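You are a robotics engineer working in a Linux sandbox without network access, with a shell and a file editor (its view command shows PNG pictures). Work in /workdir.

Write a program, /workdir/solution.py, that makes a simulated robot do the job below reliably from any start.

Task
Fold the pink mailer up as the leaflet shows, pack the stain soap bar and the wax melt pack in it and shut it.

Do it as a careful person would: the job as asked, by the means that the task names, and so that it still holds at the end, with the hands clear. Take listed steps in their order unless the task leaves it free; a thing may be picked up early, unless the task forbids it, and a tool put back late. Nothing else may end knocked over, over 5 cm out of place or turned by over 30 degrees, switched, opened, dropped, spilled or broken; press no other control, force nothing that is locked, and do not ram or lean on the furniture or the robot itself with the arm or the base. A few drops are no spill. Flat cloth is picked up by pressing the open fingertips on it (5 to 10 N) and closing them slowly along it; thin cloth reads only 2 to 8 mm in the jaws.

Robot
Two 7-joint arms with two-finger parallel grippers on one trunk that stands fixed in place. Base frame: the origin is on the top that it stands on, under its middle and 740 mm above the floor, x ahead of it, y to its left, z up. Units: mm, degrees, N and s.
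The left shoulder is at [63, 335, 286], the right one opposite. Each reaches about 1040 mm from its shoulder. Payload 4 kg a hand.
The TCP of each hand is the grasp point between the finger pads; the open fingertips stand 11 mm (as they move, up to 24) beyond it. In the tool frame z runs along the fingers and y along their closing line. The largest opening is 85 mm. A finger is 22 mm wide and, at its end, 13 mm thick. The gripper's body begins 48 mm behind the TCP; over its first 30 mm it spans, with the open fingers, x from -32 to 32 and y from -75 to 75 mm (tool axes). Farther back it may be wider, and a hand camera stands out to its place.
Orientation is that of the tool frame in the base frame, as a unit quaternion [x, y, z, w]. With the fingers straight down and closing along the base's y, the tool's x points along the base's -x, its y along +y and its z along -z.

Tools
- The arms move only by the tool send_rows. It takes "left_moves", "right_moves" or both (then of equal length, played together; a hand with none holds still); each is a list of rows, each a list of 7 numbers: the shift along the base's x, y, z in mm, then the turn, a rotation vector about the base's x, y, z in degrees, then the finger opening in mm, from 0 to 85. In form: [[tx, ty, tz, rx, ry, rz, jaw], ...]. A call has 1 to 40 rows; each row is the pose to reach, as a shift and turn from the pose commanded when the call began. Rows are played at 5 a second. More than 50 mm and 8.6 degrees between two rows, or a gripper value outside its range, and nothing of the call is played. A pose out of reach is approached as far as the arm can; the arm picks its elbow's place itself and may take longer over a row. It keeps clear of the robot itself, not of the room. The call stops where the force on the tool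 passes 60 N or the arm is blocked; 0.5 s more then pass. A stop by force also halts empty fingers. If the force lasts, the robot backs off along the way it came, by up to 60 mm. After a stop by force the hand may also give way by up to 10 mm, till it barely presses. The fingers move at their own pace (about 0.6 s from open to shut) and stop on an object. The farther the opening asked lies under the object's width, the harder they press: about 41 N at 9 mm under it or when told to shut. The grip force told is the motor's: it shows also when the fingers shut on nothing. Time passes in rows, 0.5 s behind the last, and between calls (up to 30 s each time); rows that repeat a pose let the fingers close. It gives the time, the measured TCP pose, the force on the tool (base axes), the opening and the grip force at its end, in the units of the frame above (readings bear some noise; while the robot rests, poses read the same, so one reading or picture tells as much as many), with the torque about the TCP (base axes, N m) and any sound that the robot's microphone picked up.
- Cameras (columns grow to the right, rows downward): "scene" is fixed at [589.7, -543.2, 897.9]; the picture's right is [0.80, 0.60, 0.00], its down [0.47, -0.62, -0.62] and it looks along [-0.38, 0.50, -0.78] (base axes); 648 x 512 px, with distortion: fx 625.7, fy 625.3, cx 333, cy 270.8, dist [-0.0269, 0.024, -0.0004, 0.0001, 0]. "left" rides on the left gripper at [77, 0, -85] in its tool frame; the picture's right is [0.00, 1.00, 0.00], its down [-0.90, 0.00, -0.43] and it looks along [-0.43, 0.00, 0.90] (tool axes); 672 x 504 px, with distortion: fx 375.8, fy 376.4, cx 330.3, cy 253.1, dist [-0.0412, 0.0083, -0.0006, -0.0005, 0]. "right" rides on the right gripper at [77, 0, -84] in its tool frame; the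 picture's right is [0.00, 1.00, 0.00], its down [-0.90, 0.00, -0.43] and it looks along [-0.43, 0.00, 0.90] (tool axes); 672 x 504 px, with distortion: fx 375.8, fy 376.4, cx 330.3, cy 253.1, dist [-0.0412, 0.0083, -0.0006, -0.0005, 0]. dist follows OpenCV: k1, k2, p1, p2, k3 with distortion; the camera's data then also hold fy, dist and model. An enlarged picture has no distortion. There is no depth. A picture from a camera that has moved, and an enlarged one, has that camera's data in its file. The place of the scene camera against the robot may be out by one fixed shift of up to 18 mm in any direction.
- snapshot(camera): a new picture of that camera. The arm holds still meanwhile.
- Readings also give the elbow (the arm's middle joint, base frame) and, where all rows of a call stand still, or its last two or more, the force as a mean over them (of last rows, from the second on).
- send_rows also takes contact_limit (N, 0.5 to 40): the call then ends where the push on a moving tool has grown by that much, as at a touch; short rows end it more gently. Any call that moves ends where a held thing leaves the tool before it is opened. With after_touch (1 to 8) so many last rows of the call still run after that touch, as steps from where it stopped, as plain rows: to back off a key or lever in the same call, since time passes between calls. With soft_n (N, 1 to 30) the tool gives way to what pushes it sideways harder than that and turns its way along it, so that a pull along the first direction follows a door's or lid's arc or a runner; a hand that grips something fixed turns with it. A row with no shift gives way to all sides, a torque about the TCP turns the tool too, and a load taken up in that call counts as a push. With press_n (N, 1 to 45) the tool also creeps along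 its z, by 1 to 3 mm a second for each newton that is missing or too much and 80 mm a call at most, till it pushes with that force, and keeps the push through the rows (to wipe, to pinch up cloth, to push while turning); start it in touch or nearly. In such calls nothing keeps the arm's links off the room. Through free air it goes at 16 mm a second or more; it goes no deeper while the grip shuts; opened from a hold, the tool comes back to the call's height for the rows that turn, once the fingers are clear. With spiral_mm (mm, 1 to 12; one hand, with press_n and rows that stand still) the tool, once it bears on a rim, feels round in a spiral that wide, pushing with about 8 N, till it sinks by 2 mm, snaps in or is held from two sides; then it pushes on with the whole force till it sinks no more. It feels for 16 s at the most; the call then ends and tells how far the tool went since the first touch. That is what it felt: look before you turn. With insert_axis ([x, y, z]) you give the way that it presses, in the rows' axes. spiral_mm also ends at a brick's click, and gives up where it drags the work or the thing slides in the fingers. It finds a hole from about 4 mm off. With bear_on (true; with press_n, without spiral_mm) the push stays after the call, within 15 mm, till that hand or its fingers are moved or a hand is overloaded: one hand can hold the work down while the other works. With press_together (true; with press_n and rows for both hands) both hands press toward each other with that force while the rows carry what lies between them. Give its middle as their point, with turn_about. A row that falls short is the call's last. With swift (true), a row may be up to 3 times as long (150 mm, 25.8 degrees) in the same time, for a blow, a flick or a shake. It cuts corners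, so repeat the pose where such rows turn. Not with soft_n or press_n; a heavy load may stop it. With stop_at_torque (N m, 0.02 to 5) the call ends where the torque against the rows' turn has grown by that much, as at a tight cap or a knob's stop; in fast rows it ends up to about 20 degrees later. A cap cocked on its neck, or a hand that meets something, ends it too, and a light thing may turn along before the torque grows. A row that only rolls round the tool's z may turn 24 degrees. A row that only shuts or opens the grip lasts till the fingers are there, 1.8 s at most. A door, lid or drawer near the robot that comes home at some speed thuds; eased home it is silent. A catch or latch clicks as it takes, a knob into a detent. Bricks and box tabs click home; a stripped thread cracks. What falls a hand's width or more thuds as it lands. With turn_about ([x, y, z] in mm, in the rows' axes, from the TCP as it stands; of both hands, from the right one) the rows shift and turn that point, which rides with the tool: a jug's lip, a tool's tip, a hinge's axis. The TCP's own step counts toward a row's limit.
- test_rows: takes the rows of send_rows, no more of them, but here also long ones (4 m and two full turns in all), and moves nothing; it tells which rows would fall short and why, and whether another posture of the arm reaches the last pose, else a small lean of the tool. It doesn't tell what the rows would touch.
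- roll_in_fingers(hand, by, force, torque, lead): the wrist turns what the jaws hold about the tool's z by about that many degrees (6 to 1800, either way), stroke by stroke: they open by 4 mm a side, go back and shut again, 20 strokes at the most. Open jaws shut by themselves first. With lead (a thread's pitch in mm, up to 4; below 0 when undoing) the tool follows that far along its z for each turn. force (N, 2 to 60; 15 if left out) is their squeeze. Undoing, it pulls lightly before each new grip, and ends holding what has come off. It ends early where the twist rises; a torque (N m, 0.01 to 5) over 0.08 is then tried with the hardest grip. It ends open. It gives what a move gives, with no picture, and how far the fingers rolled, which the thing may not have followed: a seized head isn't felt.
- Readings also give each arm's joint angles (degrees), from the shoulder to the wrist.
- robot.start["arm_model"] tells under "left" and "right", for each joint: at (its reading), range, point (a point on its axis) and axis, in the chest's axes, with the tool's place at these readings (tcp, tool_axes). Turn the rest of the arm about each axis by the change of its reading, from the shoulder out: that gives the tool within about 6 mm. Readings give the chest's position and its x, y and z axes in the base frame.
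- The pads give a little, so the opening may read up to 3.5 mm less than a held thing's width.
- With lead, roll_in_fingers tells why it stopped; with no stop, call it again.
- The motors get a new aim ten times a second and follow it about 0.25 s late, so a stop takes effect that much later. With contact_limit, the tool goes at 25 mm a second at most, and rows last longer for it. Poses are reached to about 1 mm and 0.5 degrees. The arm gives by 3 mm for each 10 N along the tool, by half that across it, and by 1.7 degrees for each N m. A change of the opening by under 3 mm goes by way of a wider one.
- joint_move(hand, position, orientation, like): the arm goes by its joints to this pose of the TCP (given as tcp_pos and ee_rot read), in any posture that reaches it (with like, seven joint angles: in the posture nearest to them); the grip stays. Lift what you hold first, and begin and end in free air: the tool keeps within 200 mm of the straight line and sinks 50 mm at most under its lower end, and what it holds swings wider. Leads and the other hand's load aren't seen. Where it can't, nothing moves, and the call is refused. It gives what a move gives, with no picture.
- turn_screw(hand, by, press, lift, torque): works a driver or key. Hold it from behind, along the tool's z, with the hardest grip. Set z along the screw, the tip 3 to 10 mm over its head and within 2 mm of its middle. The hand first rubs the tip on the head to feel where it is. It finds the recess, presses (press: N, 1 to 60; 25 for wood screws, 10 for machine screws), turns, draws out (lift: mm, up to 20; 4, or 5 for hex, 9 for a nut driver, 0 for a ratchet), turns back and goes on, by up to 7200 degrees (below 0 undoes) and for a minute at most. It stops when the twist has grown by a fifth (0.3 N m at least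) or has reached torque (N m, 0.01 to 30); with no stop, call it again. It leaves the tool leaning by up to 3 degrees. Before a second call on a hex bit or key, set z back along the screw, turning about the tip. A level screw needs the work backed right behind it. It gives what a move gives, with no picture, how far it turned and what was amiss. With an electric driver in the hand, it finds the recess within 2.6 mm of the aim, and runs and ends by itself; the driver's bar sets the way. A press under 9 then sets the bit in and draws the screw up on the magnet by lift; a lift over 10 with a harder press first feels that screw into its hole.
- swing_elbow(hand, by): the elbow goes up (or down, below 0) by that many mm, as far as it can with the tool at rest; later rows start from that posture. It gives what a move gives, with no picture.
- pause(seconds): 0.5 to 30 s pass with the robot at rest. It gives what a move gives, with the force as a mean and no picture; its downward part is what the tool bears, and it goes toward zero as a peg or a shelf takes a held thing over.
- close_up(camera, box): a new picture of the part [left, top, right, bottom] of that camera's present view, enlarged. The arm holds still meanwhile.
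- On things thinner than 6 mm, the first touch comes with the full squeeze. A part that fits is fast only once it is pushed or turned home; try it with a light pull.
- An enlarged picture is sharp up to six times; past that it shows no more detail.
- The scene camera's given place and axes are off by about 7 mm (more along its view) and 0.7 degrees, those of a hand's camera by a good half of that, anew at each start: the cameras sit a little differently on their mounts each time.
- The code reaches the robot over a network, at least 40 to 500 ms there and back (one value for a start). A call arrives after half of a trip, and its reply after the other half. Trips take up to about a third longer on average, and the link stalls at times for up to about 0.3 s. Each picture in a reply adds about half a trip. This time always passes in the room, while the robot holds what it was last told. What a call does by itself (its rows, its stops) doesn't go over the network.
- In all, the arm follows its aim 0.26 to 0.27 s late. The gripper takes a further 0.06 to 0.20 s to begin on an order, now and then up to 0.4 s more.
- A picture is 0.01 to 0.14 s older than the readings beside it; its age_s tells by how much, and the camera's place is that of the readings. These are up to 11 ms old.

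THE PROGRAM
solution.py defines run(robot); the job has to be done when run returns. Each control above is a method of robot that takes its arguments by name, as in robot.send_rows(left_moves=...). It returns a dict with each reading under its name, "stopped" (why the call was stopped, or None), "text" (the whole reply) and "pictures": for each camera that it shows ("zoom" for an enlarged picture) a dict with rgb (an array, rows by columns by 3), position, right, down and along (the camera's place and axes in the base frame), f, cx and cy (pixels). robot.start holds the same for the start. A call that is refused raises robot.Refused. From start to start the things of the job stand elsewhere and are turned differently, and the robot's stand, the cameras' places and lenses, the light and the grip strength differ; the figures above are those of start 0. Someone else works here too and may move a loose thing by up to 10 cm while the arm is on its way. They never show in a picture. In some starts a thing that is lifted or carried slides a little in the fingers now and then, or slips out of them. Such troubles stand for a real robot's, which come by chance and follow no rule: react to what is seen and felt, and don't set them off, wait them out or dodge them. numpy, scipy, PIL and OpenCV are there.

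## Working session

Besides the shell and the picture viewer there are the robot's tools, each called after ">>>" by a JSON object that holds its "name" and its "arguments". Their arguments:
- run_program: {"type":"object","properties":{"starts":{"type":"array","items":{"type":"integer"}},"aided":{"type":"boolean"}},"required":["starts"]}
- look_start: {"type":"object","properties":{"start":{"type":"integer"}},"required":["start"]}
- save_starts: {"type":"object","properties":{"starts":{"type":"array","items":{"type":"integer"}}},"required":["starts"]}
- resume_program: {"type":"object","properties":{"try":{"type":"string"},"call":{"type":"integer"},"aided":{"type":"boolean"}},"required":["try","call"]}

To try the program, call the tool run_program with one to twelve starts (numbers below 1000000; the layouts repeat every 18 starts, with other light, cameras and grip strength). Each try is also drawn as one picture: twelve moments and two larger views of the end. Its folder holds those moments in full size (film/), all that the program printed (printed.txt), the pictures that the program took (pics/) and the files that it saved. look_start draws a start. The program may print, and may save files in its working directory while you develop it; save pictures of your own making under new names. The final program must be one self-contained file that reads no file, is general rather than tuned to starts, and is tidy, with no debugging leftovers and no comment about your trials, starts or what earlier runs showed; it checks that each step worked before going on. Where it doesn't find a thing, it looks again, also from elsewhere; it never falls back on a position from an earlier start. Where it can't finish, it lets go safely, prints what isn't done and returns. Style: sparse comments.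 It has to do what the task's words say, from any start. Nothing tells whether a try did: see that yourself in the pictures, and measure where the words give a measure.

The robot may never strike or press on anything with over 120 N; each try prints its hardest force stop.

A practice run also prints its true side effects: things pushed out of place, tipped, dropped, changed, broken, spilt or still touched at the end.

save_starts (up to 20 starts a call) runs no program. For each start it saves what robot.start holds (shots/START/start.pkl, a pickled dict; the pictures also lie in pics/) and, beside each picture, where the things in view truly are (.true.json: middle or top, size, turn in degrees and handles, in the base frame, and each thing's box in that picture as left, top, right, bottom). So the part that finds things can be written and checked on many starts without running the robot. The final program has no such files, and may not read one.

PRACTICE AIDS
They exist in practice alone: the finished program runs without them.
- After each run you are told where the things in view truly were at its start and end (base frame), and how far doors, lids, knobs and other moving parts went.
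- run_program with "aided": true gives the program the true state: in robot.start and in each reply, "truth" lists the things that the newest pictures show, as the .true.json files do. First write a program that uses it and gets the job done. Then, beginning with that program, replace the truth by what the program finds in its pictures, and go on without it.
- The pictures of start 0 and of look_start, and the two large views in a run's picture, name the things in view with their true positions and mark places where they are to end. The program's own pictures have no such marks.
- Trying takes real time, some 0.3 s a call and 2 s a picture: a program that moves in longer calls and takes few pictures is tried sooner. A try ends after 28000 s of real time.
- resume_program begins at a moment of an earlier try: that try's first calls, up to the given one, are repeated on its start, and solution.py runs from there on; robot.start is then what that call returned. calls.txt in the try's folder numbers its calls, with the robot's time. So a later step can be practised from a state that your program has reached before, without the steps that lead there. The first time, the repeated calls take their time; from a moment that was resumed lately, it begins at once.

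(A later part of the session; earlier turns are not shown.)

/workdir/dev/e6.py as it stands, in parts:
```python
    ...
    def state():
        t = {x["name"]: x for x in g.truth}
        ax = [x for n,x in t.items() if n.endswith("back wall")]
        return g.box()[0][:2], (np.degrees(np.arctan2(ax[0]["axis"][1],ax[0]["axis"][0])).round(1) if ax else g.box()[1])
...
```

```bash
cd /workdir && cat dev/base.py dev/lib.py dev/e7.py mk.sh last.sh dev/mont.py
```

```text
import numpy as np, json, pickle, cv2
from PIL import Image
from scipy.spatial.transform import Rotation as Rot

SIDES = ("left", "right")
def unit(v):
    v = np.asarray(v, float); return v / np.linalg.norm(v)
def rotz(a): return Rot.from_euler("z", a, degrees=True).as_matrix()
def rot(axis, a): return Rot.from_rotvec(unit(axis) * a, degrees=True).as_matrix()
def frame(z, x):
    z = unit(z); x = np.asarray(x, float); x = unit(x - z * (x @ z))
    return np.column_stack([x, np.cross(z, x), z])

class Rig:
    def __init__(s, robot):
        s.robot = robot; s.r = robot.start; s.cmd = {}; s.jaw = {}
        s.log = open("log.txt", "w"); s.n = 0; s.calls = 0
        for h in SIDES:
            s.sync(h); s.jaw[h] = min(85.0, max(0, s.r[h + "_grip_width"]))
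            if s.jaw[h] < 2: s.jaw[h] = 0
        s.truth = robot.start.get("truth")
    def say(s, *a):
        print(*a, file=s.log); s.log.flush()
    def pose(s, h):
        return np.array(s.r[h + "_tcp_pos"], float), Rot.from_quat(s.r[h + "_ee_rot"]).as_matrix()
    def sync(s, h): s.cmd[h] = s.pose(h)
    def call(s, name, **kw):
        r = getattr(s.robot, name)(**kw); s.calls += 1
        if "left_tcp_pos" in r: s.r = r
        if "truth" in r: s.truth = r["truth"]
        return r
    def go(s, step=25.0, turn=6.0, hold=0, **kw):
        paths = {h: kw.pop(h) for h in SIDES if h in kw}
        n = max(len(p) for p in paths.values())
        rows = {h: [] for h in paths}
        cur = {h: (*s.cmd[h], s.jaw[h]) for h in paths}
        for i in range(n):
            nxt = {}
            for h, p in paths.items():
                w = p[min(i, len(p) - 1)]
                nxt[h] = (np.array(w[0], float), w[1], w[2] if len(w) > 2 else cur[h][2])
            rv = {h: Rot.from_matrix(nxt[h][1] @ cur[h][1].T).as_rotvec(degrees=True) for h in paths}
            k = int(max(1, *[np.ceil(max(np.linalg.norm(nxt[h][0] - cur[h][0]) / step, np.linalg.norm(rv[h]) / turn) - 1e-6) for h in paths]))
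            for j in range(1, k + 1):
                for h in paths:
                    rows[h].append((cur[h][0] + (nxt[h][0] - cur[h][0]) * j / k, Rot.from_rotvec(rv[h] * j / k, degrees=True).as_matrix() @ cur[h][1], nxt[h][2]))
            cur = nxt
        for h in paths: rows[h] += [rows[h][-1]] * hold
        total = len(next(iter(rows.values())))
        for a in range(0, total, 40):
            args = {}
            for h in paths:
                p0, R0 = s.cmd[h]
                args[h + "_moves"] = [[*map(float, p - p0), *map(float, Rot.from_matrix(R @ R0.T).as_rotvec(degrees=True)), float(j)] for p, R, j in rows[h][a:a + 40]]
            r = s.call("send_rows", **args, **kw)
            for h in paths:
                p, R, j = rows[h][min(a + 40, total) - 1]
                s.cmd[h] = (p, R); s.jaw[h] = j
                err = s.pose(h)[0] - p
                s.say(f"#{s.calls} t={r['clock']} {h} at {r[h+'_tcp_pos']} err {err.round(1)} F {r.get(h+'_mean force', r[h+'_wrist_force'])} w {r[h+'_grip_width']} q {[round(a) for a in r[h+'_joint angles']]}")
            extra = [l for l in r["text"].split("\n") if not l.startswith(("left_", "right_", "clock", "chest")) and "joints allow" not in l]
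            if extra: s.say("   ", [e[:150] for e in extra])
            if r["stopped"] or "press_n" in kw or "out of reach" in r["text"]:
                for h in paths: s.sync(h)
            if r["stopped"]:
                break
        return r
    def jm(s, h, p, R, like=None):
        kw = {} if like is None else {"like": [float(a) for a in like]}
        r = s.call("joint_move", hand=h, position=[float(a) for a in p], orientation=[float(a) for a in Rot.from_matrix(R).as_quat()], **kw)
        s.cmd[h] = (np.array(p, float), R)
        s.say(f"#{s.calls} t={r['clock']} JM {h} at {r[h+'_tcp_pos']} err {(s.pose(h)[0]-p).round(1)} q {r[h+'_joint angles']}", r["stopped"])
        if r["stopped"]: s.sync(h)
        return r
    def snap(s, cam, name=None, box=None):
        r = s.call("snapshot", camera=cam) if box is None else s.call("close_up", camera=cam, box=[int(b) for b in box])
        pic = r["pictures"][cam if box is None else "zoom"]
        if name:
            pickle.dump({"pic": pic, "truth": r.get("truth"), "r": {k: v for k, v in s.r.items() if k != "pictures"}}, open(name + ".pkl", "wb"))
            Image.fromarray(pic["rgb"]).save(name + ".png")
        return pic
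    def angles(s):
        return {t["name"].replace("pink mailer ", ""): t["now"] for t in s.truth if "now" in t and abs(t["now"]) > 0.5}
    def box(s):
        t = [t for t in s.truth if t["name"] == "pink mailer"][0]
        return np.array([*t["centre"][:2], 0.0]), t["yaw"]

def project(pic, P):
    d = np.asarray(P, float) - pic["position"]
    z = d @ pic["along"]; x = d @ pic["right"] / z; y = d @ pic["down"] / z
    k = pic.get("dist")
    if k is not None:
        r2 = x * x + y * y; g = 1 + k[0] * r2 + k[1] * r2 * r2 + k[4] * r2 ** 3
        x, y = x * g + 2 * k[2] * x * y + k[3] * (r2 + 2 * x * x), y * g + k[2] * (r2 + 2 * y * y) + 2 * k[3] * x * y
    return np.stack([pic["f"] * x + pic["cx"], pic.get("fy", pic["f"]) * y + pic["cy"]], -1)

BASE = {"left": np.array([60.0, 330.0]), "right": np.array([60.0, -330.0])}
DOWN = frame([0, 0, -1], [1, 0, 0])
def wrap(a): return (a + 180.0) % 360.0 - 180.0
def reach(jaw):
    return 11 + 0.942 * (np.sqrt(57.15 ** 2 - (jaw / 2 - 5) ** 2) - 43.13)
def orient(psi, lean):
    return Rot.from_rotvec([-lean[1], lean[0], 0], degrees=True).as_matrix() @ rotz(psi) @ DOWN
def angles_of(R):
    up = -R[:, 2]; t = np.degrees(np.arccos(np.clip(up[2], -1, 1))); n = np.hypot(up[0], up[1])
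    lean = up[:2] / n * t if n > 1e-9 else np.zeros(2)
    x = orient(0, lean).T @ R[:, 0]
    return np.degrees(np.arctan2(-x[1], x[0])), lean
def azimuth(h, p, R):
    d = (p - 309.5 * R[:, 2])[:2] - BASE[h]
    return np.degrees(np.arctan2(d[1], d[0]))

class Frame:
    def __init__(s, c, yaw):
        s.c = np.array([c[0], c[1], 0.0]); s.yaw = yaw; s.B = rotz(yaw)
    def world(s, P): return np.asarray(P, float) @ s.B.T + s.c
    def local(s, P): return (np.asarray(P, float) - s.c) @ s.B
    def __call__(s, u, v, z, cam, lean=(0, 0), jaw=0, off=(0, 0)):
        R = s.B @ orient(cam, lean)
        return s.world([u, v, z]) - R @ np.array([off[0], off[1], reach(jaw)]), R, jaw

class Bot(Rig):
    def unwrapped(s, h):
        p, R = s.cmd[h]; psi, lean = angles_of(R); az = azimuth(h, p, R)
        q = s.r[h + "_joint angles"]
        roll = q[6] + q[4] * np.cos(np.radians(q[5]))
        return az - roll + wrap(psi - az + roll), lean
    def route(s, h, goal, z):
        """Up to height z (of the TCP), across with the wrist turning the way its range allows, and down."""
        p0, R0 = s.cmd[h]; p1, R1, jaw = goal
        a0, l0 = s.unwrapped(h); a1, l1 = angles_of(R1); az = azimuth(h, p1, R1)
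        a1 = az + wrap(a1 - az)
        A = np.array([p0[0], p0[1], max(z, p0[2])]); B = np.array([p1[0], p1[1], max(z, p1[2])])
        n = int(np.ceil(max(np.linalg.norm(B - A) / 46, (abs(a1 - a0) + np.linalg.norm(l1 - l0)) / 8.3, 1)))
        up = [(p0 + (A - p0) * t, R0, s.jaw[h]) for t in np.linspace(0, 1, int(np.ceil((A[2] - p0[2]) / 40)) + 1)[1:]]
        over = [(A + (B - A) * t, orient(a0 + (a1 - a0) * t, l0 + (l1 - l0) * t), jaw) for t in np.linspace(0, 1, n + 1)[1:]]
        down = [(B + (p1 - B) * t, R1, jaw) for t in np.linspace(0, 1, int(np.ceil((B[2] - p1[2]) / 35)) + 1)[1:]]
        return up + over + down
    def transit(s, z=150, **goals):
        return s.go(step=49, turn=8.5, **{h: s.route(h, g, z) for h, g in goals.items()})
    def press(s, h, goal, force=28):
        """From just above, come down on goal and keep bearing on it."""
        p, R, jaw = goal
        s.go(**{h: [(p - [0, 0, 3], R, jaw)]}, step=5)
        return s.go(**{h: [s.cmd[h]]}, hold=3, press_n=force, bear_on=True)
    def frame_true(s):
        t = {x["name"].replace("pink mailer ", ""): x for x in s.truth}
        known = {"front wall": (0, -59), "back wall": (0, 59), "left outer wall": (-98, 0), "right outer wall": (98, 0)}
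        c, yaw = s.box()
        ax = [np.degrees(np.arctan2(*t[n]["axis"][1::-1])) + d for n, d in (("back wall", 0), ("front wall", 180), ("left outer wall", -90), ("right outer wall", 90)) if n in t]
        if ax: yaw = yaw + 0.5 * np.mean(wrap(np.array(ax) - yaw))
        cs = [c] + [np.array([*t[n]["pivot"][:2], 0]) - rotz(yaw) @ np.array([*k, 0]) for n, k in known.items() if n in t]
        return Frame(np.mean(cs, 0), yaw)
    def look(s, name=None, cam="scene", half=300):
        if cam == "scene" and name:
            q = project(SCENE, s.box()[0] + [0, 0, 70]); k = SCENE["f"] / np.linalg.norm(SCENE["position"] - s.box()[0]) * half
            s.snap("scene", name, [max(0, q[0] - k), max(0, q[1] - k * .79), min(647, q[0] + k), min(511, q[1] + k * .79)])
        else: s.snap(cam, name)
        F = s.frame_true(); s.say("  ==", name, s.angles(), F.c[:2].round(1), round(F.yaw, 1), "tilt", [t["tilt"] for t in s.truth if t["name"] == "pink mailer"])
        return F
def drag(g, h, goal, gyaw, sign):
    for k in range(7):
        F = g.look()
        d = np.array([*goal, 0]) - F.c; a = wrap(gyaw - F.yaw)
        if abs(a) > 90 and a * sign < 0: a += sign * 360
        if np.linalg.norm(d) < 12 and abs(a) < 4: break
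        turn = np.clip(a / 0.52, -230, 230); shift = d / 0.66
        shift *= min(1, 110 / np.linalg.norm(shift))
        p0 = F.c - 0.17 * shift
        az = azimuth(h, p0, DOWN); W = Frame([0, 0], 0)
        g.transit(z=30, **{h: W(*p0[:2], 10, az - turn / 2, jaw=80)})
        g.go(**{h: [W(*p0[:2], -2, az - turn / 2, jaw=80)]}, step=6)
        n = int(np.ceil(max(abs(turn) / 8.3, np.linalg.norm(shift) / 20)))
        g.go(**{h: [W(*(p0 + shift * t)[:2], -2, az - turn / 2 + turn * t, jaw=80) for t in np.linspace(0, 1, n + 1)]}, step=49, turn=8.5, press_n=25)
        g.say("   free truth", g.box())
        g.go(**{h: [(g.cmd[h][0] + [0, 0, 20], g.cmd[h][1])]})
def run(robot):
    g = Bot(robot)
    W = Frame([0, 0], 0)
    g.transit(z=250, right=W(400, -480, 280, 0))
    drag(g, "left", (275, -25), -90, -1)
    g.look("a0")
#!/bin/bash
cd /workdir; cat dev/base.py "$@" > solution.py; python3 -m py_compile solution.py
#!/bin/bash
ls -d /workdir/runs/* | sort | tail -${1:-1} | head -1
import sys,glob,os
from PIL import Image, ImageDraw
d=sys.argv[1]; cols=int(sys.argv[2]); w=int(sys.argv[3])
fs=[]
for p in sys.argv[4:]: fs+=sorted(glob.glob(os.path.join(d,p+'.png')))
h=int(w*0.77)
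W=Image.new('RGB',(w*cols,h*((len(fs)+cols-1)//cols)))
for i,f in enumerate(fs):
    im=Image.open(f).convert('RGB'); im.thumbnail((w,h),Image.LANCZOS); ImageDraw.Draw(im).text((4,4),os.path.basename(f),fill=(255,255,0)); W.paste(im,((i%cols)*w,(i//cols)*h))
W.save('/workdir/pics/m.png')
```

View /workdir/pics/maps.png

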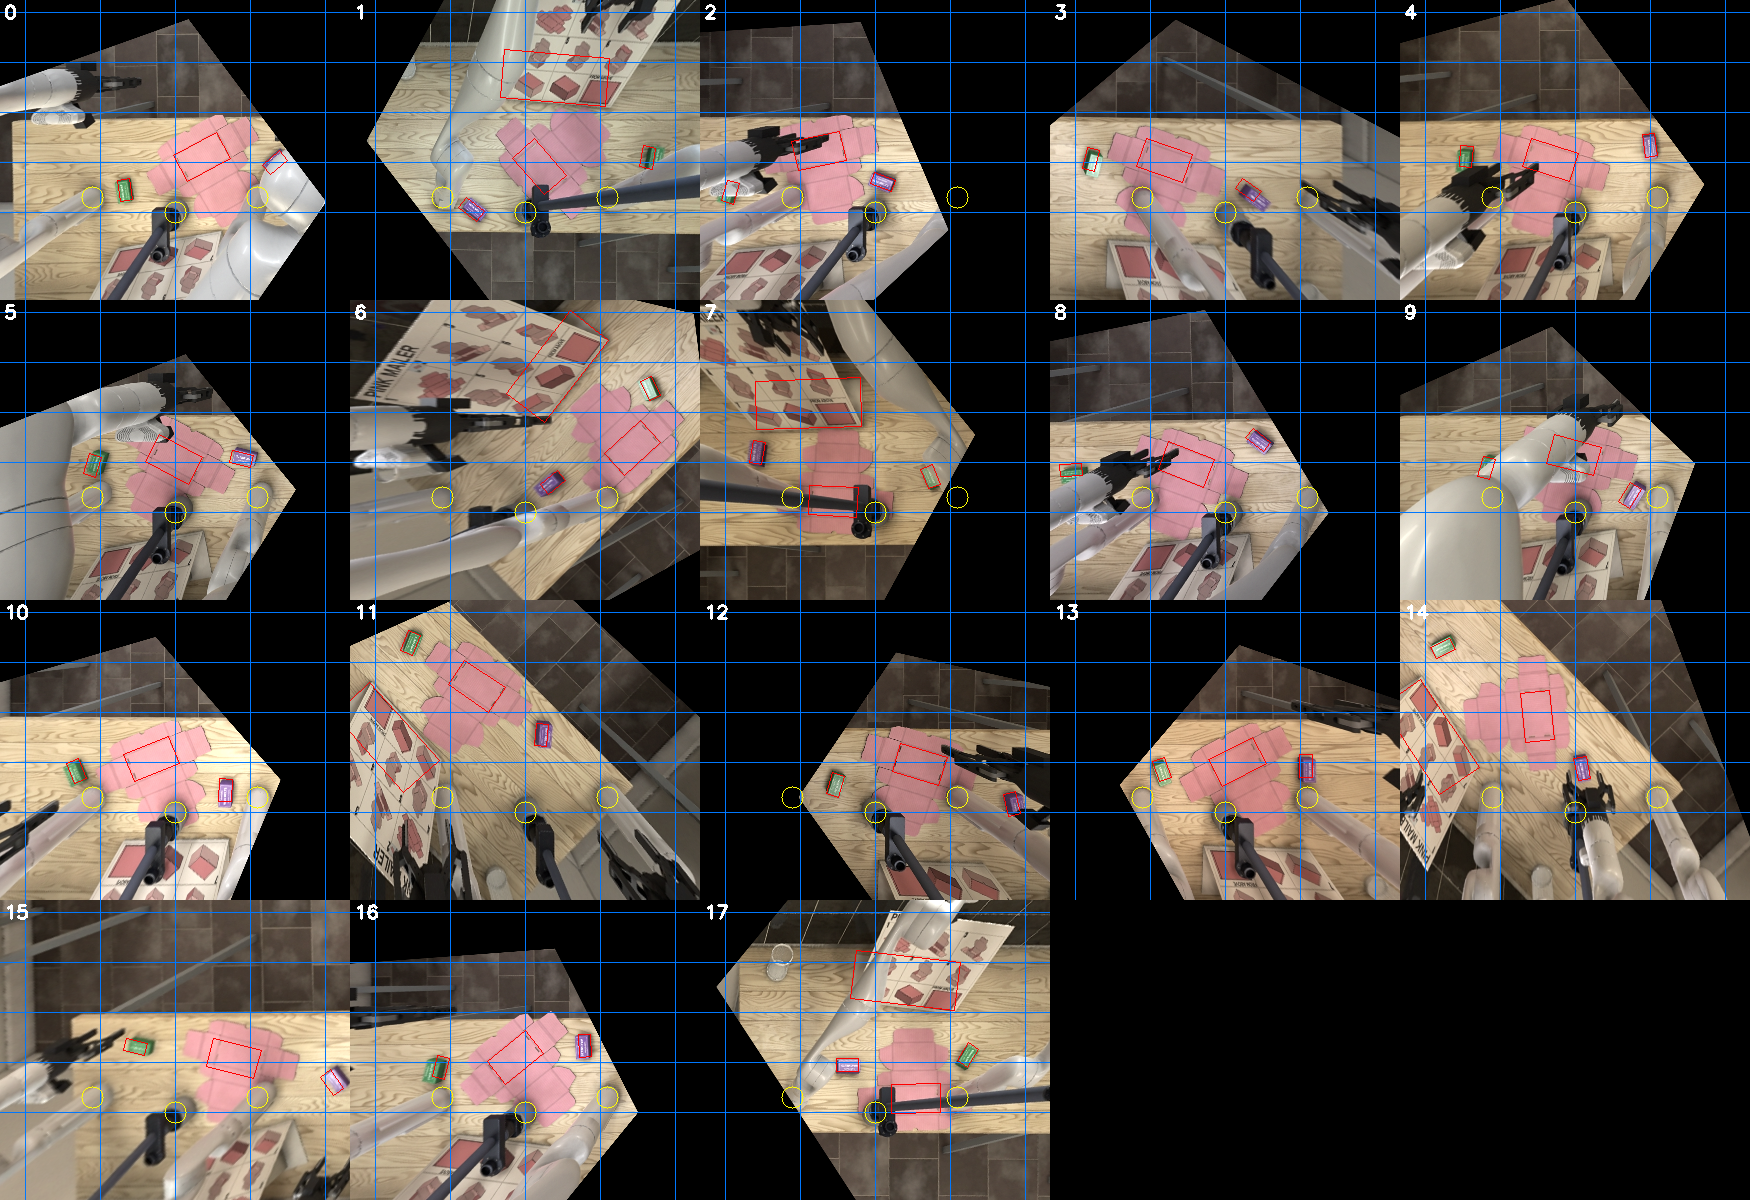

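View /workdir/pics/lf.png

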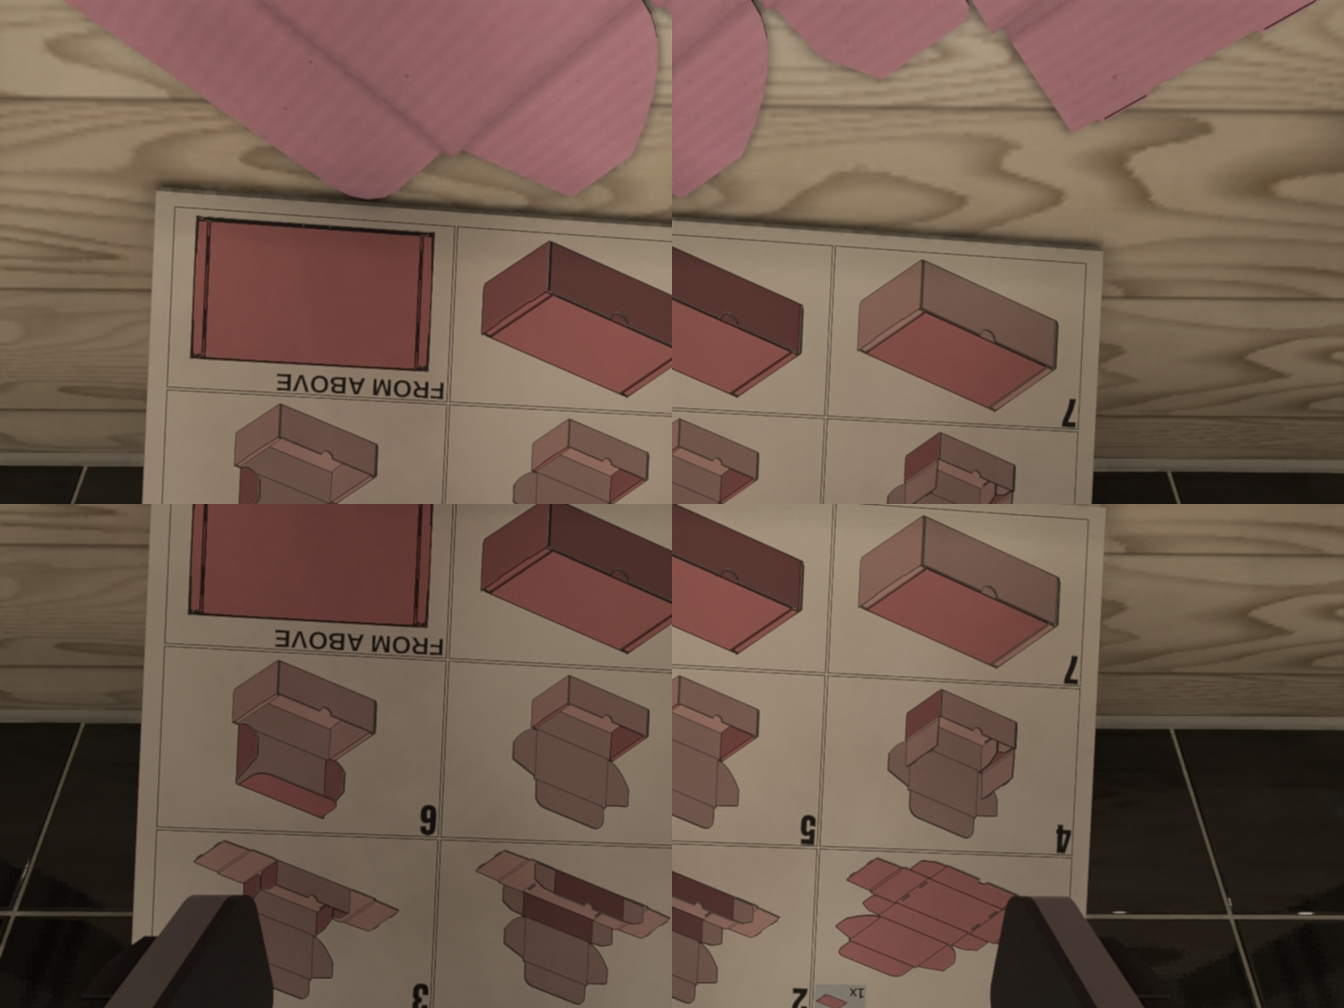

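```bash
cd /workdir && ls runs/011_start10 runs/011_start10/film shots/10 shots/10/pics && cat runs/011_start10/log.txt | cut -c1-220 | head -60; python3 -c "
import pickle
s=pickle.load(open('shots/10/start.pkl','rb'))
print(s.keys()); print(s['arm_model']); print({k:(v if k!='rgb' else v.shape) for k,v in s['pictures']['left'].items()})
"; cat shots/10/pics/*scene.true.json | head -c 3000
```

```text
runs/011_start10:
a0.pkl
a0.png
calls.txt
film
film.png
log.txt
pics
printed.txt
solution.py

runs/011_start10/film:
00_0s.png
01_10s.png
02_17s.png
03_25s.png
04_37s.png
05_49s.png
06_56s.png
07_68s.png
08_80s.png
09_90s.png
10_99s.png
11_111s.png

shots/10:
pics
start.pkl

shots/10/pics:
000_left.json
000_left.png
000_left.true.json
000_right.json
000_right.png
000_right.true.json
000_scene.json
000_scene.png
000_scene.true.json
#1 t=4.1 right at [386.8, -213.1, 315.3] err [-13.2 266.9  11.3] F [0.4, 1.2, -0.3] w 0.0 q [-23, 64, -126, 98, 56, 117, 175]
    ['right hand out of reach, approached as far as the arm can: row 11 (row 11: joint 6, 7 at its end (1 is at the shoulder); short by 7.0 mm and 3.0 degre']
  == None {} [214.5  92.9] 112.2 tilt [0]
#3 t=8.4 left at [205.1, 109.6, 22.3] err [-0.8  0.1 -0.6] F [-0.1, -0.3, -0.5] w 80.2 q [60, 32, 5, 140, -17, 8, -98]
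#4 t=9.6 left at [205.8, 109.4, 14.6] err [-0.1 -0.1  3.7] F [0.0, 0.6, 11.1] w 82.1 q [59, 33, 4, 141, -17, 6, -97]
#5 t=16.5 left at [253.9, 13.4, -11.7] err [ -2.3   1.8 -22.6] F [-5.2, 6.4, 23.7] w 87.8 q [31, 50, -40, 120, 64, 34, 53]
   free truth (array([239.,  80.,   0.]), 103.0)
#6 t=18.2 left at [255.2, 11.9, 1.8] err [ 1.3 -1.5 -6.5] F [-0.3, 0.8, 9.6] w 86.9 q [30, 49, -42, 120, 61, 36, 56]
  == None {} [239.2  80. ] 102.9 tilt [0]
#8 t=19.9 left at [255.0, 12.0, 20.4] err [ 21.8 -85.7  -2.5] F [0.5, -0.2, -0.4] w 80.4 q [28, 47, -44, 120, 57, 37, 57]
    ['stopped in row 3 (left hand): the held thing left the tool; the commanded pose is now the measured one']
#9 t=25.1 left at [234.7, 96.1, 14.6] err [ 1.5 -1.6  3.7] F [2.8, -2.6, 9.1] w 82.1 q [12, 55, -62, 135, 80, 48, 165]
#10 t=26.7 left at [218.8, 69.1, 14.7] err [-49.9  75.5   3.8] F [1.0, 1.9, 10.8] w 80.0 q [9, 63, -71, 132, 80, 54, 177]
    ['left hand out of reach, approached as far as the arm can: row 4 (row 4: joint 7 at its end (1 is at the shoulder); short by 3.0 mm and 6.0 degrees)', 'stops so far: 1, the hardest at 60 N', 'stopped in row 5 (left 
   free truth (array([227.,  63.,   0.]), 103.0)
#11 t=28.1 left at [219.0, 69.1, 31.7] err [ 0.2  0.  -3. ] F [-0.2, -0.1, -0.5] w 80.0 q [6, 74, -86, 132, 80, 71, 175]
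    ['stops so far: 1, the hardest at 60 N']
  == None {'front wall': 0.7, 'right back ear': 1.3, 'left back ear': 1.3, 'left front ear': 1.2} [226.6  62.6] 103.2 tilt [0]
#13 t=37.3 left at [217.7, 77.9, 27.8] err [ 0.   0.  -2.7] F [0.5, 0.3, -0.1] w 80.0 q [27, 40, -42, 133, 60, 28, -135]
    ['stops so far: 1, the hardest at 60 N']
#14 t=39.2 left at [217.3, 79.1, 20.3] err [-0.3  0.1 -2.6] F [0.1, -0.5, -0.2] w 80.0 q [41, 36, -21, 134, 45, 17, -160]
    ['stops so far: 1, the hardest at 60 N']
#15 t=40.4 left at [217.6, 78.5, 14.0] err [ 0.  -0.5  3.1] F [-1.4, -0.1, 16.5] w 83.6 q [44, 36, -18, 134, 42, 15, -158]
    ['stops so far: 1, the hardest at 60 N']
#16 t=47.3 left at [268.2, -16.8, -11.7] err [ -2.6   0.5 -22.6] F [-6.1, 4.8, 23.9] w 87.8 q [23, 62, -57, 114, 73, 51, 48]
    ['stops so far: 1, the hardest at 60 N']
   free truth (array([249.,  52.,   0.]), 95.0)
#17 t=49.0 left at [270.8, -17.9, 1.4] err [ 2.6 -1.1 -6.9] F [-0.4, 0.1, 5.7] w 86.7 q [22, 60, -59, 114, 71, 52, 51]
    ['stops so far: 1, the hardest at 60 N']
  == None {'left front ear': 0.9, 'left back ear': 0.9, 'left lid wing': 0.6, 'right back ear': 0.9} [249.4  52.2] 95.1 tilt [0]
#19 t=50.6 left at [270.5, -17.7, 14.6] err [ 27.  -87.6  -8.3] F [0.3, -0.2, 1.9] w 82.4 q [22, 59, -60, 114, 69, 53, 52]
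    ['stops so far: 1, the hardest at 60 N', 'stopped in row 3 (left hand): the held thing left the tool; the commanded pose is now the measured one']
#20 t=55.7 left at [245.3, 68.8, 14.5] err [ 1.8 -1.1  3.6] F [3.1, -1.7, 11.7] w 82.4 q [10, 66, -74, 130, 81, 63, 165]
    ['stops so far: 1, the hardest at 60 N']
#21 t=57.3 left at [244.1, 62.3, 9.4] err [-34.   96.8  -1.5] F [-1.4, -2.5, 10.5] w 86.7 q [9, 76, -82, 129, 84, 75, 177]
    ['left hand out of reach, approached as far as the arm can: row 3 (row 3: joint 7 at its end (1 is at the shoulder); short by 2.0 mm and 4.0 degrees)', 'stops so far: 1, the hardest at 60 N']
   free truth (array([250.,  74.,   0.]), 88.0)
#22 t=58.5 left at [244.8, 66.6, 21.2] err [ 0.7  4.3 -8.2] F [-0.4, 0.4, -0.3] w 82.3 q [9, 88, -95, 129, 85, 93, 175]
    ['stops so far: 1, the hardest at 60 N', 'stopped in row 1 (left hand): the held thing left the tool; the commanded pose is now the measured one']
  == None {'front wall': 0.7, 'left back ear': 0.7, 'left front ear': 0.6, 'right back ear': 0.6, 'right front ear': 0.8} [251.  75.] 88.1 tilt [0]
#24 t=67.7 left at [246.6, 88.2, 30.9] err [ 0.2 -0.9  0.9] F [0.0, -0.1, 0.6] w 80.4 q [6, 62, -74, 131, 77, 60, -136]
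    ['stops so far: 1, the hardest at 60 N']
#25 t=70.2 left at [246.7, 92.1, 23.6] err [ 0.1 -1.1  0.7] F [-0.6, 0.1, 0.0] w 80.4 q [25, 39, -37, 133, 60, 26, -176]
    ['stops so far: 1, the hardest at 60 N']
#26 t=71.5 left at [247.1, 92.1, 14.6] err [ 0.5 -1.1  3.7] F [-0.1, 1.0, 10.6] w 82.3 q [29, 39, -31, 133, 60, 22, -175]
    ['stops so far: 1, the hardest at 60 N']
#27 t=78.3 left at [273.8, -14.2, -11.7] err [  1.5  -0.4 -22.6] F [-2.4, 7.6, 24.0] w 88.1 q [21, 65, -62, 114, 75, 56, 43]
    ['stops so far: 1, the hardest at 60 N']
   free truth (array([270.,  58.,   0.]), 78.0)
#28 t=79.9 left at [272.6, -14.9, 1.5] err [-1.2 -0.7 -6.8] F [-0.1, 1.9, 6.8] w 86.5 q [20, 63, -63, 113, 73, 57, 45]
    ['stops so far: 1, the hardest at 60 N']
  == None {'left back ear': 0.7, 'right front ear': 0.8, 'right back ear': 0.6} [270.4  58. ] 78.2 tilt [0]
#30 t=81.5 left at [273.1, -14.3, 18.0] err [  3.7 -91.   -4.9] F [0.3, -0.1, 0.0] w 81.3 q [20, 62, -65, 113, 70, 58, 46]
    ['stops so far: 1, the hardest at 60 N', 'stopped in row 3 (left hand): the held thing left the tool; the commanded pose is now the measured one']
#31 t=86.7 left at [270.1, 74.7, 15.2] err [ 0.7 -2.   4.3] F [0.4, -0.7, 9.8] w 80.9 q [5, 70, -77, 127, 81, 68, 168]
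    ['stops so far: 1, the hardest at 60 N']
#32 t=88.4 left at [268.6, 68.0, 11.1] err [ -6.9 101.2   0.2] F [-2.1, -3.6, 13.4] w 86.1 q [5, 82, -87, 127, 85, 82, 177]
    ['left hand out of reach, approached as far as the arm can: row 3 (row 3: joint 7 at its end (1 is at the shoulder); short by 2.0 mm and 5.0 degrees)', 'stops so far: 1, the hardest at 60 N']
   free truth (array([282.,  64.,   0.]), 78.0)
#33 t=89.7 left at [269.4, 70.6, 24.3] err [ 0.8  2.6 -6.8] F [-0.3, 0.0, 1.2] w 85.2 q [5, 89, -97, 126, 85, 94, 176]
dict_keys(['stopped', 'text', 'clock', 'left_tcp_pos', 'left_ee_rot', 'left_wrist_force', 'left_wrist_torque', 'left_grip_width', 'left_grasp_force', 'left_joint angles', 'left_elbow', 'right_tcp_pos', 'right_ee_rot', 'right_wrist_force', 'right_wrist_torque', 'right_grip_width', 'right_grasp_force', 'right_joint angles', 'right_elbow', 'chest position', 'chest axes', 'pictures', 'arm_model'])
{'left': {'at': [23.98, 13.31, 58.6, 92.33, -11.48, 80.79, -144.21], 'range': [[-175.0, 175.0], [-126.0, 126.0], [-175.0, 175.0], [2.0, 145.0], [-175.0, 175.0], [-117.0, 117.0], [-175.0, 175.0]], 'point': [[60.0, 330.0, -128.3], [62.2, 334.9, 0.0], [109.0, 321.1, 204.8], [156.8, 296.2, 408.2], [327.2, 411.3, 373.7], [412.1, 472.3, 356.8], [412.3, 472.2, 189.4]], 'axis': [[0.0, 0.0, -1.0], [0.4064, 0.9137, 0.0], [0.2104, -0.0936, 0.9731], [-0.5472, 0.8136, 0.1965], [0.8009, 0.5772, -0.1595], [-0.5847, 0.8113, 0.0], [0.0005, 0.0004, -1.0]], 'slides': [False, False, False, False, False, False, False], 'tcp': [412.4, 472.3, 47.3], 'tool_axes': [[-1.0, 0.0002, -0.0005], [0.0002, 1.0, 0.0004], [0.0005, 0.0004, -1.0]]}, 'right': {'at': [50.45, 24.03, 1.72, 71.99, -0.7, 83.98, 131.19], 'range': [[-175.0, 175.0], [-126.0, 126.0], [-175.0, 175.0], [2.0, 145.0], [-175.0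, 175.0], [-117.0, 117.0], [-175.0, 175.0]], 'point': [[60.0, -330.0, -128.3], [64.1, -333.4, 0.0], [123.6, -271.4, 192.2], [173.4, -201.2, 384.2], [305.1, -41.0, 362.3], [374.3, 38.4, 351.2], [374.2, 38.5, 183.8]], 'axis': [[0.0, 0.0, 1.0], [-0.7711, 0.6367, 0.0], [-0.2593, -0.314, -0.9133], [-0.7533, 0.6576, -0.0122], [-0.655, -0.7484, 0.1047], [-0.7525, 0.6586, -0.0001], [-0.0002, -0.0001, 1.0]], 'slides': [False, False, False, False, False, False, False], 'tcp': [374.2, 38.6, 41.7], 'tool_axes': [[-1.0, 0.0, -0.0002], [0.0, 1.0, 0.0001], [0.0002, 0.0001, -1.0]]}}
{'position': array([334.6, 472.6, 417.5]), 'right': array([ 8.e-04,  1.e+00, -2.e-04]), 'down': array([ 9.020e-01, -5.000e-04,  4.317e-01]), 'along': array([ 4.317e-01, -5.000e-04, -9.020e-01]), 'f': 375.8, 'cx': 330.3, 'cy': 253.1, 'fy': 376.4, 'dist': array([-0.0412,  0.0083, -0.0006, -0.0005,  0.    ]), 'model': 'radial', 'age_s': 0.097, 'rgb': (504, 672, 3)}
{"time_s": 0.0, "things": [{"name": "pink mailer", "centre": [214.0, 93.0, 2.0], "size": [196.0, 118.0, 3.0], "yaw": 112.0, "tilt": 0, "foot_top_z": [0.0, 3.0], "box": [279, 290, 386, 380]}, {"name": "stain soap bar", "centre": [166.0, 394.0, 10.0], "size": [85.0, 50.0, 19.0], "yaw": -157.0, "tilt": 0, "foot_top_z": [0.0, 19.0], "box": [392, 233, 439, 259]}, {"name": "pink mailer inside", "top": [210.0, 92.0, 3.0], "size": [152.0, 91.0], "yaw": 112.0}, {"name": "wax melt pack", "centre": [89.0, -202.0, 10.0], "size": [90.0, 50.0, 20.0], "yaw": -3.0, "tilt": 0, "foot_top_z": [0.0, 20.0], "box": [104, 360, 168, 418]}, {"name": "pink mailer left front ear", "centre": [343.0, 15.0, 2.0], "handles": [[347.0, -5.0, 2.0]], "moves": "turns", "axis": [-0.92, -0.38, 0.0], "pivot": [335.0, 40.0, 2.0], "now": -0.0, "shut_open": [90.0, 0.0], "box": [345, 378, 393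, 412]}, {"name": "pink mailer front wall", "centre": [298.0, 128.0, 2.0], "moves": "turns", "axis": [0.38, -0.92, 0.0], "pivot": [269.0, 116.0, 2.0], "now": 0.0, "shut_open": [90.0, 0.0], "box": [353, 304, 421, 388]}, {"name": "pink mailer left outer wall", "centre": [264.0, -27.0, 2.0], "moves": "turns", "axis": [-0.92, -0.38, 0.0], "pivot": [252.0, 2.0, 2.0], "now": -0.0, "shut_open": [90.0, 0.0], "box": [261, 361, 353, 411]}, {"name": "pink mailer left wall top", "centre": [277.0, -59.0, 2.0], "moves": "turns", "axis": [-0.92, -0.38, 0.0], "pivot": [276.0, -56.0, 2.0], "now": 0.0, "shut_open": [90.0, 0.0], "box": [262, 390, 337, 412]}, {"name": "pink mailer left inner wall", "centre": [290.0, -91.0, 2.0], "handles": [[299.0, -112.0, 2.0]], "moves": "turns", "axis": [-0.92, -0.38, 0.0], "pivot": [278.0, -62.0, 2.0], "now": 0.0, "shut_open": [90.0, 0.0], "box": [245, 392, 336, 447]}, {"name": "pink mailer left back ear", "centre": [178.0, -53.0, 2.0], "handles": [[189.0, -70.0, 2.0]], "moves": "turns", "axis": [-0.92, -0.38, 0.0], "pivot": [166.0, -29.0, 2.0], "now": 0.0, "shut_open": [90.0, 0.0], "box": [237, 351, 278, 384]}, {"name": "pink mailer right front ear", "centre": [250.0, 239.0, 2.0], "handles": [[239.0, 257.0, 2.0]], "moves": "turns", "axis": [0.92, 0.38, 0.0], "pivot": [262.0, 216.0, 2.0], "now": -0.0, "shut_open": [90.0, 0.0], "box": [387, 288, 422, 311]}, {"name": "pink mailer back wall", "centre": [130.0, 59.0, 2.0], "moves": "turns", "axis": [-0.38, 0.92, 0.0], "pivot": [160.0, 71.0, 2.0], "now": -0.0, "shut_open": [90.0, 0.0], "box": [243, 284, 322, 360]}, {"name": "pink mailer right outer wall", "centre": [165.0, 213.0, 2.0], "moves": "turns", "axis": [0.92, 0.38, 0.0], "pivot": [177.0, 184.0, 2.0], "now": -0.0, "shut_open": [90.0, 0.0], "box": [323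, 272, 395, 303]}, {"name": "pink mailer right wall top", "centre": [151.0, 246.0, 2.0], "moves": "turns", "axis": [0.92, 0.38, 0.0], "pivot": [153.0, 242.0, 2.0], "now": 0.0, "shut_open": [90.0, 0.0], "box": [336, 271, 394, 284]}, {"name": "pink mailer left lid wing", "centre": [90.0, -77.0, 2.0], "handles": [[87.0, -103.0, 2.0]], "mo
```

```bash
cd /workdir
cat > mk.sh <<'E'
#!/bin/bash
cd /workdir; for f in "$@"; do cat dev/$f.py; echo; echo; done > solution.py; python3 -m py_compile solution.py
E
cat > dev/core.py <<'E'
import cv2
import numpy as np
from scipy.spatial.transform import Rotation

HANDS = ("left", "right")
OTHER = {"left": "right", "right": "left"}
SIGN = {"left": 1, "right": -1}
SHOULDER = {h: np.array([62.0, 332.0 * SIGN[h], 286.0]) for h in HANDS}
UPPER_ARM, FOREARM, HAND = 420.8, 314.4, 309.5
DOWN = np.diag([1.0, -1.0, -1.0])
UP = np.array([0.0, 0.0, 1.0])


class Failed(Exception):
    pass


def wrap(a):
    return (a + 180.0) % 360.0 - 180.0


def cos(a):
    return np.cos(np.radians(a))


def sin(a):
    return np.sin(np.radians(a))


def bearing(v):
    return np.degrees(np.arctan2(v[1], v[0]))


def turn(vector):
    return Rotation.from_rotvec(vector, degrees=True).as_matrix()


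def turn_of(matrix):
    return Rotation.from_matrix(matrix).as_rotvec(degrees=True)


def rotz(a):
    return turn([0, 0, a])


def tip_depth(jaw):
    """How far the fingertips stand beyond the TCP at this opening."""
    return 11 + 0.942 * (np.sqrt(57.15 ** 2 - (jaw / 2 - 5) ** 2) - 43.13)


def orient(heading, lean=(0, 0)):
    """A hand pointing down, its camera toward heading, its wrist leaning by lean (degrees along x and y)."""
    return turn([-lean[1], lean[0], 0]) @ rotz(heading) @ DOWN


def heading_and_lean(R):
    up = -R[:, 2]
    lean = up[:2] * np.degrees(np.arccos(np.clip(up[2], -1, 1))) / max(np.hypot(*up[:2]), 1e-9)
    return -bearing(orient(0, lean).T @ R[:, 0]), lean


def wrist(hand, p, R):
    return p - HAND * R[:, 2] - SHOULDER[hand]


def posture(hand, p, R):
    """The joint angles of this pose with the elbow straight up."""
    w = wrist(hand, p, R)
    d, azimuth = np.linalg.norm(w), bearing(w)

    def corner(a, b, c):
        return np.degrees(np.arccos(np.clip((a * a + b * b - c * c) / (2 * a * b), -1, 1)))

    q2 = 90 - bearing([np.hypot(*w[:2]), w[2]]) - corner(UPPER_ARM, d, FOREARM)
    q4 = 180 - corner(UPPER_ARM, FOREARM, d)
    q5, q6, q7 = Rotation.from_matrix((rotz(azimuth) @ turn([0, q2 + q4, 0])).T @ R).as_euler("ZYZ", degrees=True)
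    if abs(q5) > 90:
        q5, q6, q7 = wrap(q5 + 180), -q6, q7 + 180
    s = SIGN[hand]
    return np.array([-s * azimuth, q2, 0, q4, s * q5, q6, s * wrap(q7 + 180)])


class Frame:
    """A place on the table; for the mailer u runs along its floor and v toward its lid."""

    def __init__(self, x, y, yaw):
        self.origin, self.yaw, self.axes = np.array([x, y, 0.0]), yaw, rotz(yaw)

    def world(self, points):
        return np.asarray(points, float) @ self.axes.T + self.origin

    def local(self, points):
        return (np.asarray(points, float) - self.origin) @ self.axes

    def tip(self, point, heading, lean=(0, 0), jaw=0, shift=(0, 0)):
        """The pose that puts the fingertips' middle, or the spot shift (along u, v) from it, at this point."""
        R = self.axes @ orient(heading, lean)
        spot = self.axes @ turn([-lean[1], lean[0], 0]) @ [shift[0], shift[1], -tip_depth(jaw)]
        return self.world(point) - spot, R, jaw


TABLE = Frame(0, 0, 0)


def raised(pose, by):
    return pose[0] + by * UP, pose[1], pose[2]


class Arms:
    """Moves of the two hands through poses (position, rotation, opening)."""

    def __init__(self, robot):
        self.robot, self.state = robot, robot.start
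        self.aim = {h: (*self.pose(h), float(np.clip(round(self.width(h)), 0, 85))) for h in HANDS}

    def call(self, name, **args):
        reply = getattr(self.robot, name)(**args)
        if "left_tcp_pos" in reply:
            self.state = reply
        return reply

    def pose(self, hand):
        return np.array(self.state[hand + "_tcp_pos"], float), Rotation.from_quat(self.state[hand + "_ee_rot"]).as_matrix()

    def width(self, hand):
        return self.state[hand + "_grip_width"]

    def force(self, hand):
        return np.array(self.state.get(hand + "_mean force", self.state[hand + "_wrist_force"]), float)

    def rows(self, hand, poses, step):
        rows, (p0, R0, _) = [], self.aim[hand]
        for p1, R1, jaw in poses:
            twist = turn_of(R1 @ R0.T)
            n = int(np.ceil(max(np.linalg.norm(p1 - p0) / step, np.linalg.norm(twist) / 8.4, 1) - 1e-6))
            rows += [(p0 + (p1 - p0) * k / n, turn(twist * k / n) @ R0, jaw) for k in range(1, n + 1)]
            p0, R0 = p1, R1
        return rows

    def relative(self, hand, rows):
        p0, R0, _ = self.aim[hand]
        return [[*map(float, p - p0), *map(float, turn_of(R @ R0.T)), float(jaw)] for p, R, jaw in rows]

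    def go(self, paths, step=25.0, rest=0, **options):
        """Plays the paths (hand: poses); gives why they were cut short, or None."""
        rows = {h: self.rows(h, poses, step) for h, poses in paths.items()}
        count = max(map(len, rows.values())) + rest
        rows = {h: r + r[-1:] * (count - len(r)) for h, r in rows.items()}
        for first in range(0, count, 40):
            part = {h: r[first:first + 40] for h, r in rows.items()}
            reply = self.call("send_rows", **{h + "_moves": self.relative(h, r) for h, r in part.items()}, **options)
            trouble = reply["stopped"] or ("out of reach" if "out of reach" in reply["text"] else None)
            for h, r in part.items():
                self.aim[h] = (*self.pose(h), r[-1][2]) if trouble or "press_n" in options else r[-1]
            if trouble:
                return trouble
        return None

    def move(self, hand, *poses, **options):
        return self.go({hand: poses}, **options)

    def grip(self, hand, jaw):
        self.move(hand, (*self.aim[hand][:2], jaw), rest=1)
        return self.width(hand)

    def route(self, hand, goal, height):
        """Up to this height, across with the wrist rolling the way its range allows, and down."""
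        (p0, R0, jaw0), (p1, R1, jaw1) = self.aim[hand], goal
        (a0, lean0), (a1, lean1) = heading_and_lean(R0), heading_and_lean(R1)
        q = self.state[hand + "_joint angles"]
        expected = bearing(wrist(hand, p0, R0)) - SIGN[hand] * (q[6] + q[4] * cos(q[5]))
        a0 = expected + wrap(a0 - expected)
        outward = bearing(wrist(hand, p1, R1))
        a1 = outward + wrap(a1 - outward)
        top0, top1 = (p + max(0, height - p[2]) * UP for p in (p0, p1))
        n = int(np.ceil(max(np.linalg.norm(top1 - top0) / 45, (abs(a1 - a0) + np.linalg.norm(lean1 - lean0)) / 8.2, 1)))
        across = [(top0 + (top1 - top0) * t, orient(a0 + (a1 - a0) * t, lean0 + (lean1 - lean0) * t), jaw1)
                  for t in np.linspace(0, 1, n + 1)[1:]]
        return [(top0, R0, jaw0)] + across + [goal]

    def travel(self, goals, height):
        for _ in range(3):
            trouble = self.go({h: self.route(h, goal, height) for h, goal in goals.items()}, step=46)
            if not trouble:
                return
        raise Failed(f"a hand could not get to its place ({trouble})")

    def bear(self, hand, pose, force=25):
        """Comes down on the card at this pose and keeps pressing."""
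        self.move(hand, raised(pose, -2), step=6)
        self.move(hand, self.aim[hand], rest=2, press_n=force, bear_on=True)
E
cat > dev/dbg.py <<'E'
import pickle
from PIL import Image


def project(pic, P):
    d = np.asarray(P, float) - pic["position"]
    z = d @ pic["along"]; x = d @ pic["right"] / z; y = d @ pic["down"] / z
    k = pic.get("dist")
    if k is not None:
        r2 = x * x + y * y; g = 1 + k[0] * r2 + k[1] * r2 * r2 + k[4] * r2 ** 3
        x, y = x * g + 2 * k[2] * x * y + k[3] * (r2 + 2 * x * x), y * g + k[2] * (r2 + 2 * y * y) + 2 * k[3] * x * y
    return np.stack([pic["f"] * x + pic["cx"], pic.get("fy", pic["f"]) * y + pic["cy"]], -1)


SHORT = {"front wall": "F", "back wall": "B", "left front ear": "lfe", "right front ear": "rfe", "left back ear": "lbe", "right back ear": "rbe",
         "left outer wall": "lo", "right outer wall": "ro", "left wall top": "lt", "right wall top": "rt", "left inner wall": "li", "right inner wall": "ri",
         "left lid wing": "lw", "right lid wing": "rw", "lid": "L", "tuck flap": "T"}


class Dbg(Arms):
    def __init__(s, robot):
        s.log = open("log.txt", "w"); s.calls = 0; s.truth = robot.start.get("truth"); s.scene = robot.start["pictures"].get("scene") if "pictures" in robot.start else None
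        s.last = {}; s.F = None
        super().__init__(robot)
    def say(s, *a):
        print(*a, file=s.log); s.log.flush()
    def call(s, name, **kw):
        r = super().call(name, **kw)
        if name != "test_rows": s.calls += 1
        if "truth" in r: s.truth = r["truth"]
        s.reply = r
        return r
    def go(s, paths, **kw):
        t = super().go(paths, **kw); r = s.state
        F = s.frame() if s.truth else TABLE
        for h, p in paths.items():
            pos, R = s.pose(h); tip = F.local(pos + R[:, 2] * tip_depth(min(85, s.width(h))))
            s.say(f"#{s.calls} t{r['clock']:.0f} {h[0]} tip{tip.round().astype(int).tolist()} e{((pos - p[-1][0]) @ F.axes).round(1).tolist()} F{(s.force(h) @ F.axes).round(1).tolist()} w{r[h+'_grip_width']} q{[round(a) for a in r[h+'_joint angles']]}".replace(", ", ","), s.changes())
        extra = [l[:170] for l in r["text"].split("\n") if not l.startswith(("left_", "right_", "clock", "chest", "stops so far")) and "joints allow" not in l and l.strip()]
        if extra: s.say("   ", extra)
        return t
    def angles(s):
        return {SHORT.get(t["name"][12:], t["name"][12:]): t["now"] for t in s.truth or [] if "now" in t}
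    def changes(s):
        a = s.angles(); c = {k: v for k, v in a.items() if abs(v - s.last.get(k, 0)) > 1.5}; s.last.update(c)
        return " ".join(f"{k}={v:.0f}" for k, v in c.items())
    def thing(s, name):
        return next((t for t in s.truth if t["name"] == name), None)
    def frame(s):
        t = {x["name"].replace("pink mailer ", ""): x for x in s.truth}
        if "pink mailer" not in t: return s.F or TABLE
        known = {"front wall": (0, -59), "back wall": (0, 59), "left outer wall": (-98, 0), "right outer wall": (98, 0)}
        c, yaw = np.array([*t["pink mailer"]["centre"][:2], 0.0]), t["pink mailer"]["yaw"]
        ax = [bearing(t[n]["axis"]) + d for n, d in (("back wall", 0), ("front wall", 180), ("left outer wall", -90), ("right outer wall", 90)) if n in t]
        if ax: yaw = yaw + 0.5 * np.mean(wrap(np.array(ax) - yaw))
        cs = [c] + [np.array([*t[n]["pivot"][:2], 0]) - rotz(yaw) @ np.array([*k, 0]) for n, k in known.items() if n in t]
        s.F = Frame(*np.mean(cs, 0)[:2], yaw)
        return s.F
    def snap(s, cam, name=None, box=None):
        r = s.call("snapshot", camera=cam) if box is None else s.call("close_up", camera=cam, box=[int(b) for b in box])
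        pic = r["pictures"][cam if box is None else "zoom"]
        if cam == "scene" and box is None: s.scene = pic
        if name:
            pickle.dump({"pic": pic, "truth": r.get("truth"), "r": {k: v for k, v in s.state.items() if k != "pictures"}}, open(name + ".pkl", "wb"))
            Image.fromarray(pic["rgb"]).save(name + ".png")
        return pic
    def show(s, name=None, cam="scene", half=280):
        if cam == "scene" and name:
            if s.scene is None or not s.thing("pink mailer"): s.snap("scene")
            c = s.frame().origin
            q = project(s.scene, c + [0, 0, 80]); k = s.scene["f"] / np.linalg.norm(s.scene["position"] - c) * half
            s.snap("scene", name, [max(0, q[0] - k), max(0, q[1] - k * .79), min(647, q[0] + k), min(511, q[1] + k * .79)])
        elif name: s.snap(cam, name)
        return s.status(name)
    def status(s, name=""):
        F = s.frame()
        s.say("  ==", name, f"#{s.calls}", " ".join(f"{k}={v:.0f}" for k, v in s.angles().items() if abs(v) > 0.9), F.origin[:2].round(1), round(F.yaw, 1), "tilt", (s.thing("pink mailer") or {}).get("tilt"))
        return F
E
cat > dev/e8.py <<'E'
def carry(g, h, F, G, dyaw):
    p, R, jaw = g.aim[h]; pl, Rl = F.local(p), F.axes.T @ R
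    n = int(np.ceil(max(abs(dyaw) / 5, np.linalg.norm(G.origin - F.origin) / 15)))
    path = []
    for t in np.linspace(0, 1, n + 1)[1:]:
        K = Frame(*(F.origin + (G.origin - F.origin) * t)[:2], F.yaw + dyaw * t)
        path.append((K.world(pl), K.axes @ Rl, jaw))
    g.move(h, *path, step=40)

def run(robot):
    g = Dbg(robot)
    F = g.status()
    hold = F.tip([-50, 15, 3], 180, (-8, 0))
    J = 60
    def pad(v, z): return F.tip([45, v, z], 0, (0, -5), J, (0, -J / 2))
    g.travel({"right": raised(hold, 12), "left": raised(pad(-128, 1.2), 12)}, 200)
    g.bear("right", hold)
    g.move("left", pad(-128, 1.0), step=5)
    g.move("left", pad(-116, 1.0), step=4, rest=2)
    g.show("a0")
    for th, over in ((4, 5), (10, 5), (20, 5), (35, 4), (50, 2), (62, 1)):
        g.move("left", pad(-59 - (62 - over) * cos(th), 1 + 62 * sin(th)), step=5, rest=2)
    g.show("a1")
    g.move("left", F.tip([45, -59, 42], 0, (0, 0), J), step=5, rest=2)
    g.grip("left", 0)
    g.show("a2")
    g.travel({"right": TABLE.tip([400, -400, 250], 0)}, 200)
    F = g.status()
    carry(g, "left", F, Frame(250, 140, 170), 170 - F.yaw)
    g.show("a3")
E
./mk.sh core dbg e8; python3 - <<'E'
import sys; sys.path.insert(0,'/workdir')
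from solution import *
import pickle
for k in (0,10,3):
    s=pickle.load(open(f'/workdir/shots/{k}/start.pkl','rb'))
    for h in HANDS:
        print(s[h+'_joint angles'], posture(h,np.array(s[h+'_tcp_pos']),Rotation.from_quat(s[h+'_ee_rot']).as_matrix()).round())
E
```

```text
[32.4, 43.7, -11.4, 44.2, 7.9, 92.7, 139.7] [ 37.  43.   0.  45.   0.  92. 143.]
[-0.6, 16.9, 38.4, 85.0, -10.5, 81.7, -140.7] [ -28.   15.    0.   84.    0.   81. -152.]
[24.0, 13.3, 58.6, 92.3, -11.5, 80.8, -144.2] [ -22.    9.    0.   91.    0.   79. -158.]
[50.5, 24.0, 1.7, 72.0, -0.7, 84.0, 131.2] [ 50.  24.   0.  72.  -0.  84. 130.]
[-63.8, 5.3, 8.4, 95.4, -0.8, 79.3, -107.7] [ -71.    5.    0.   96.    0.   79. -109.]
[47.6, 25.3, -0.3, 86.6, 0.1, 68.0, 132.0] [ 48.  25.   0.  87.  -0.  68. 132.]
```

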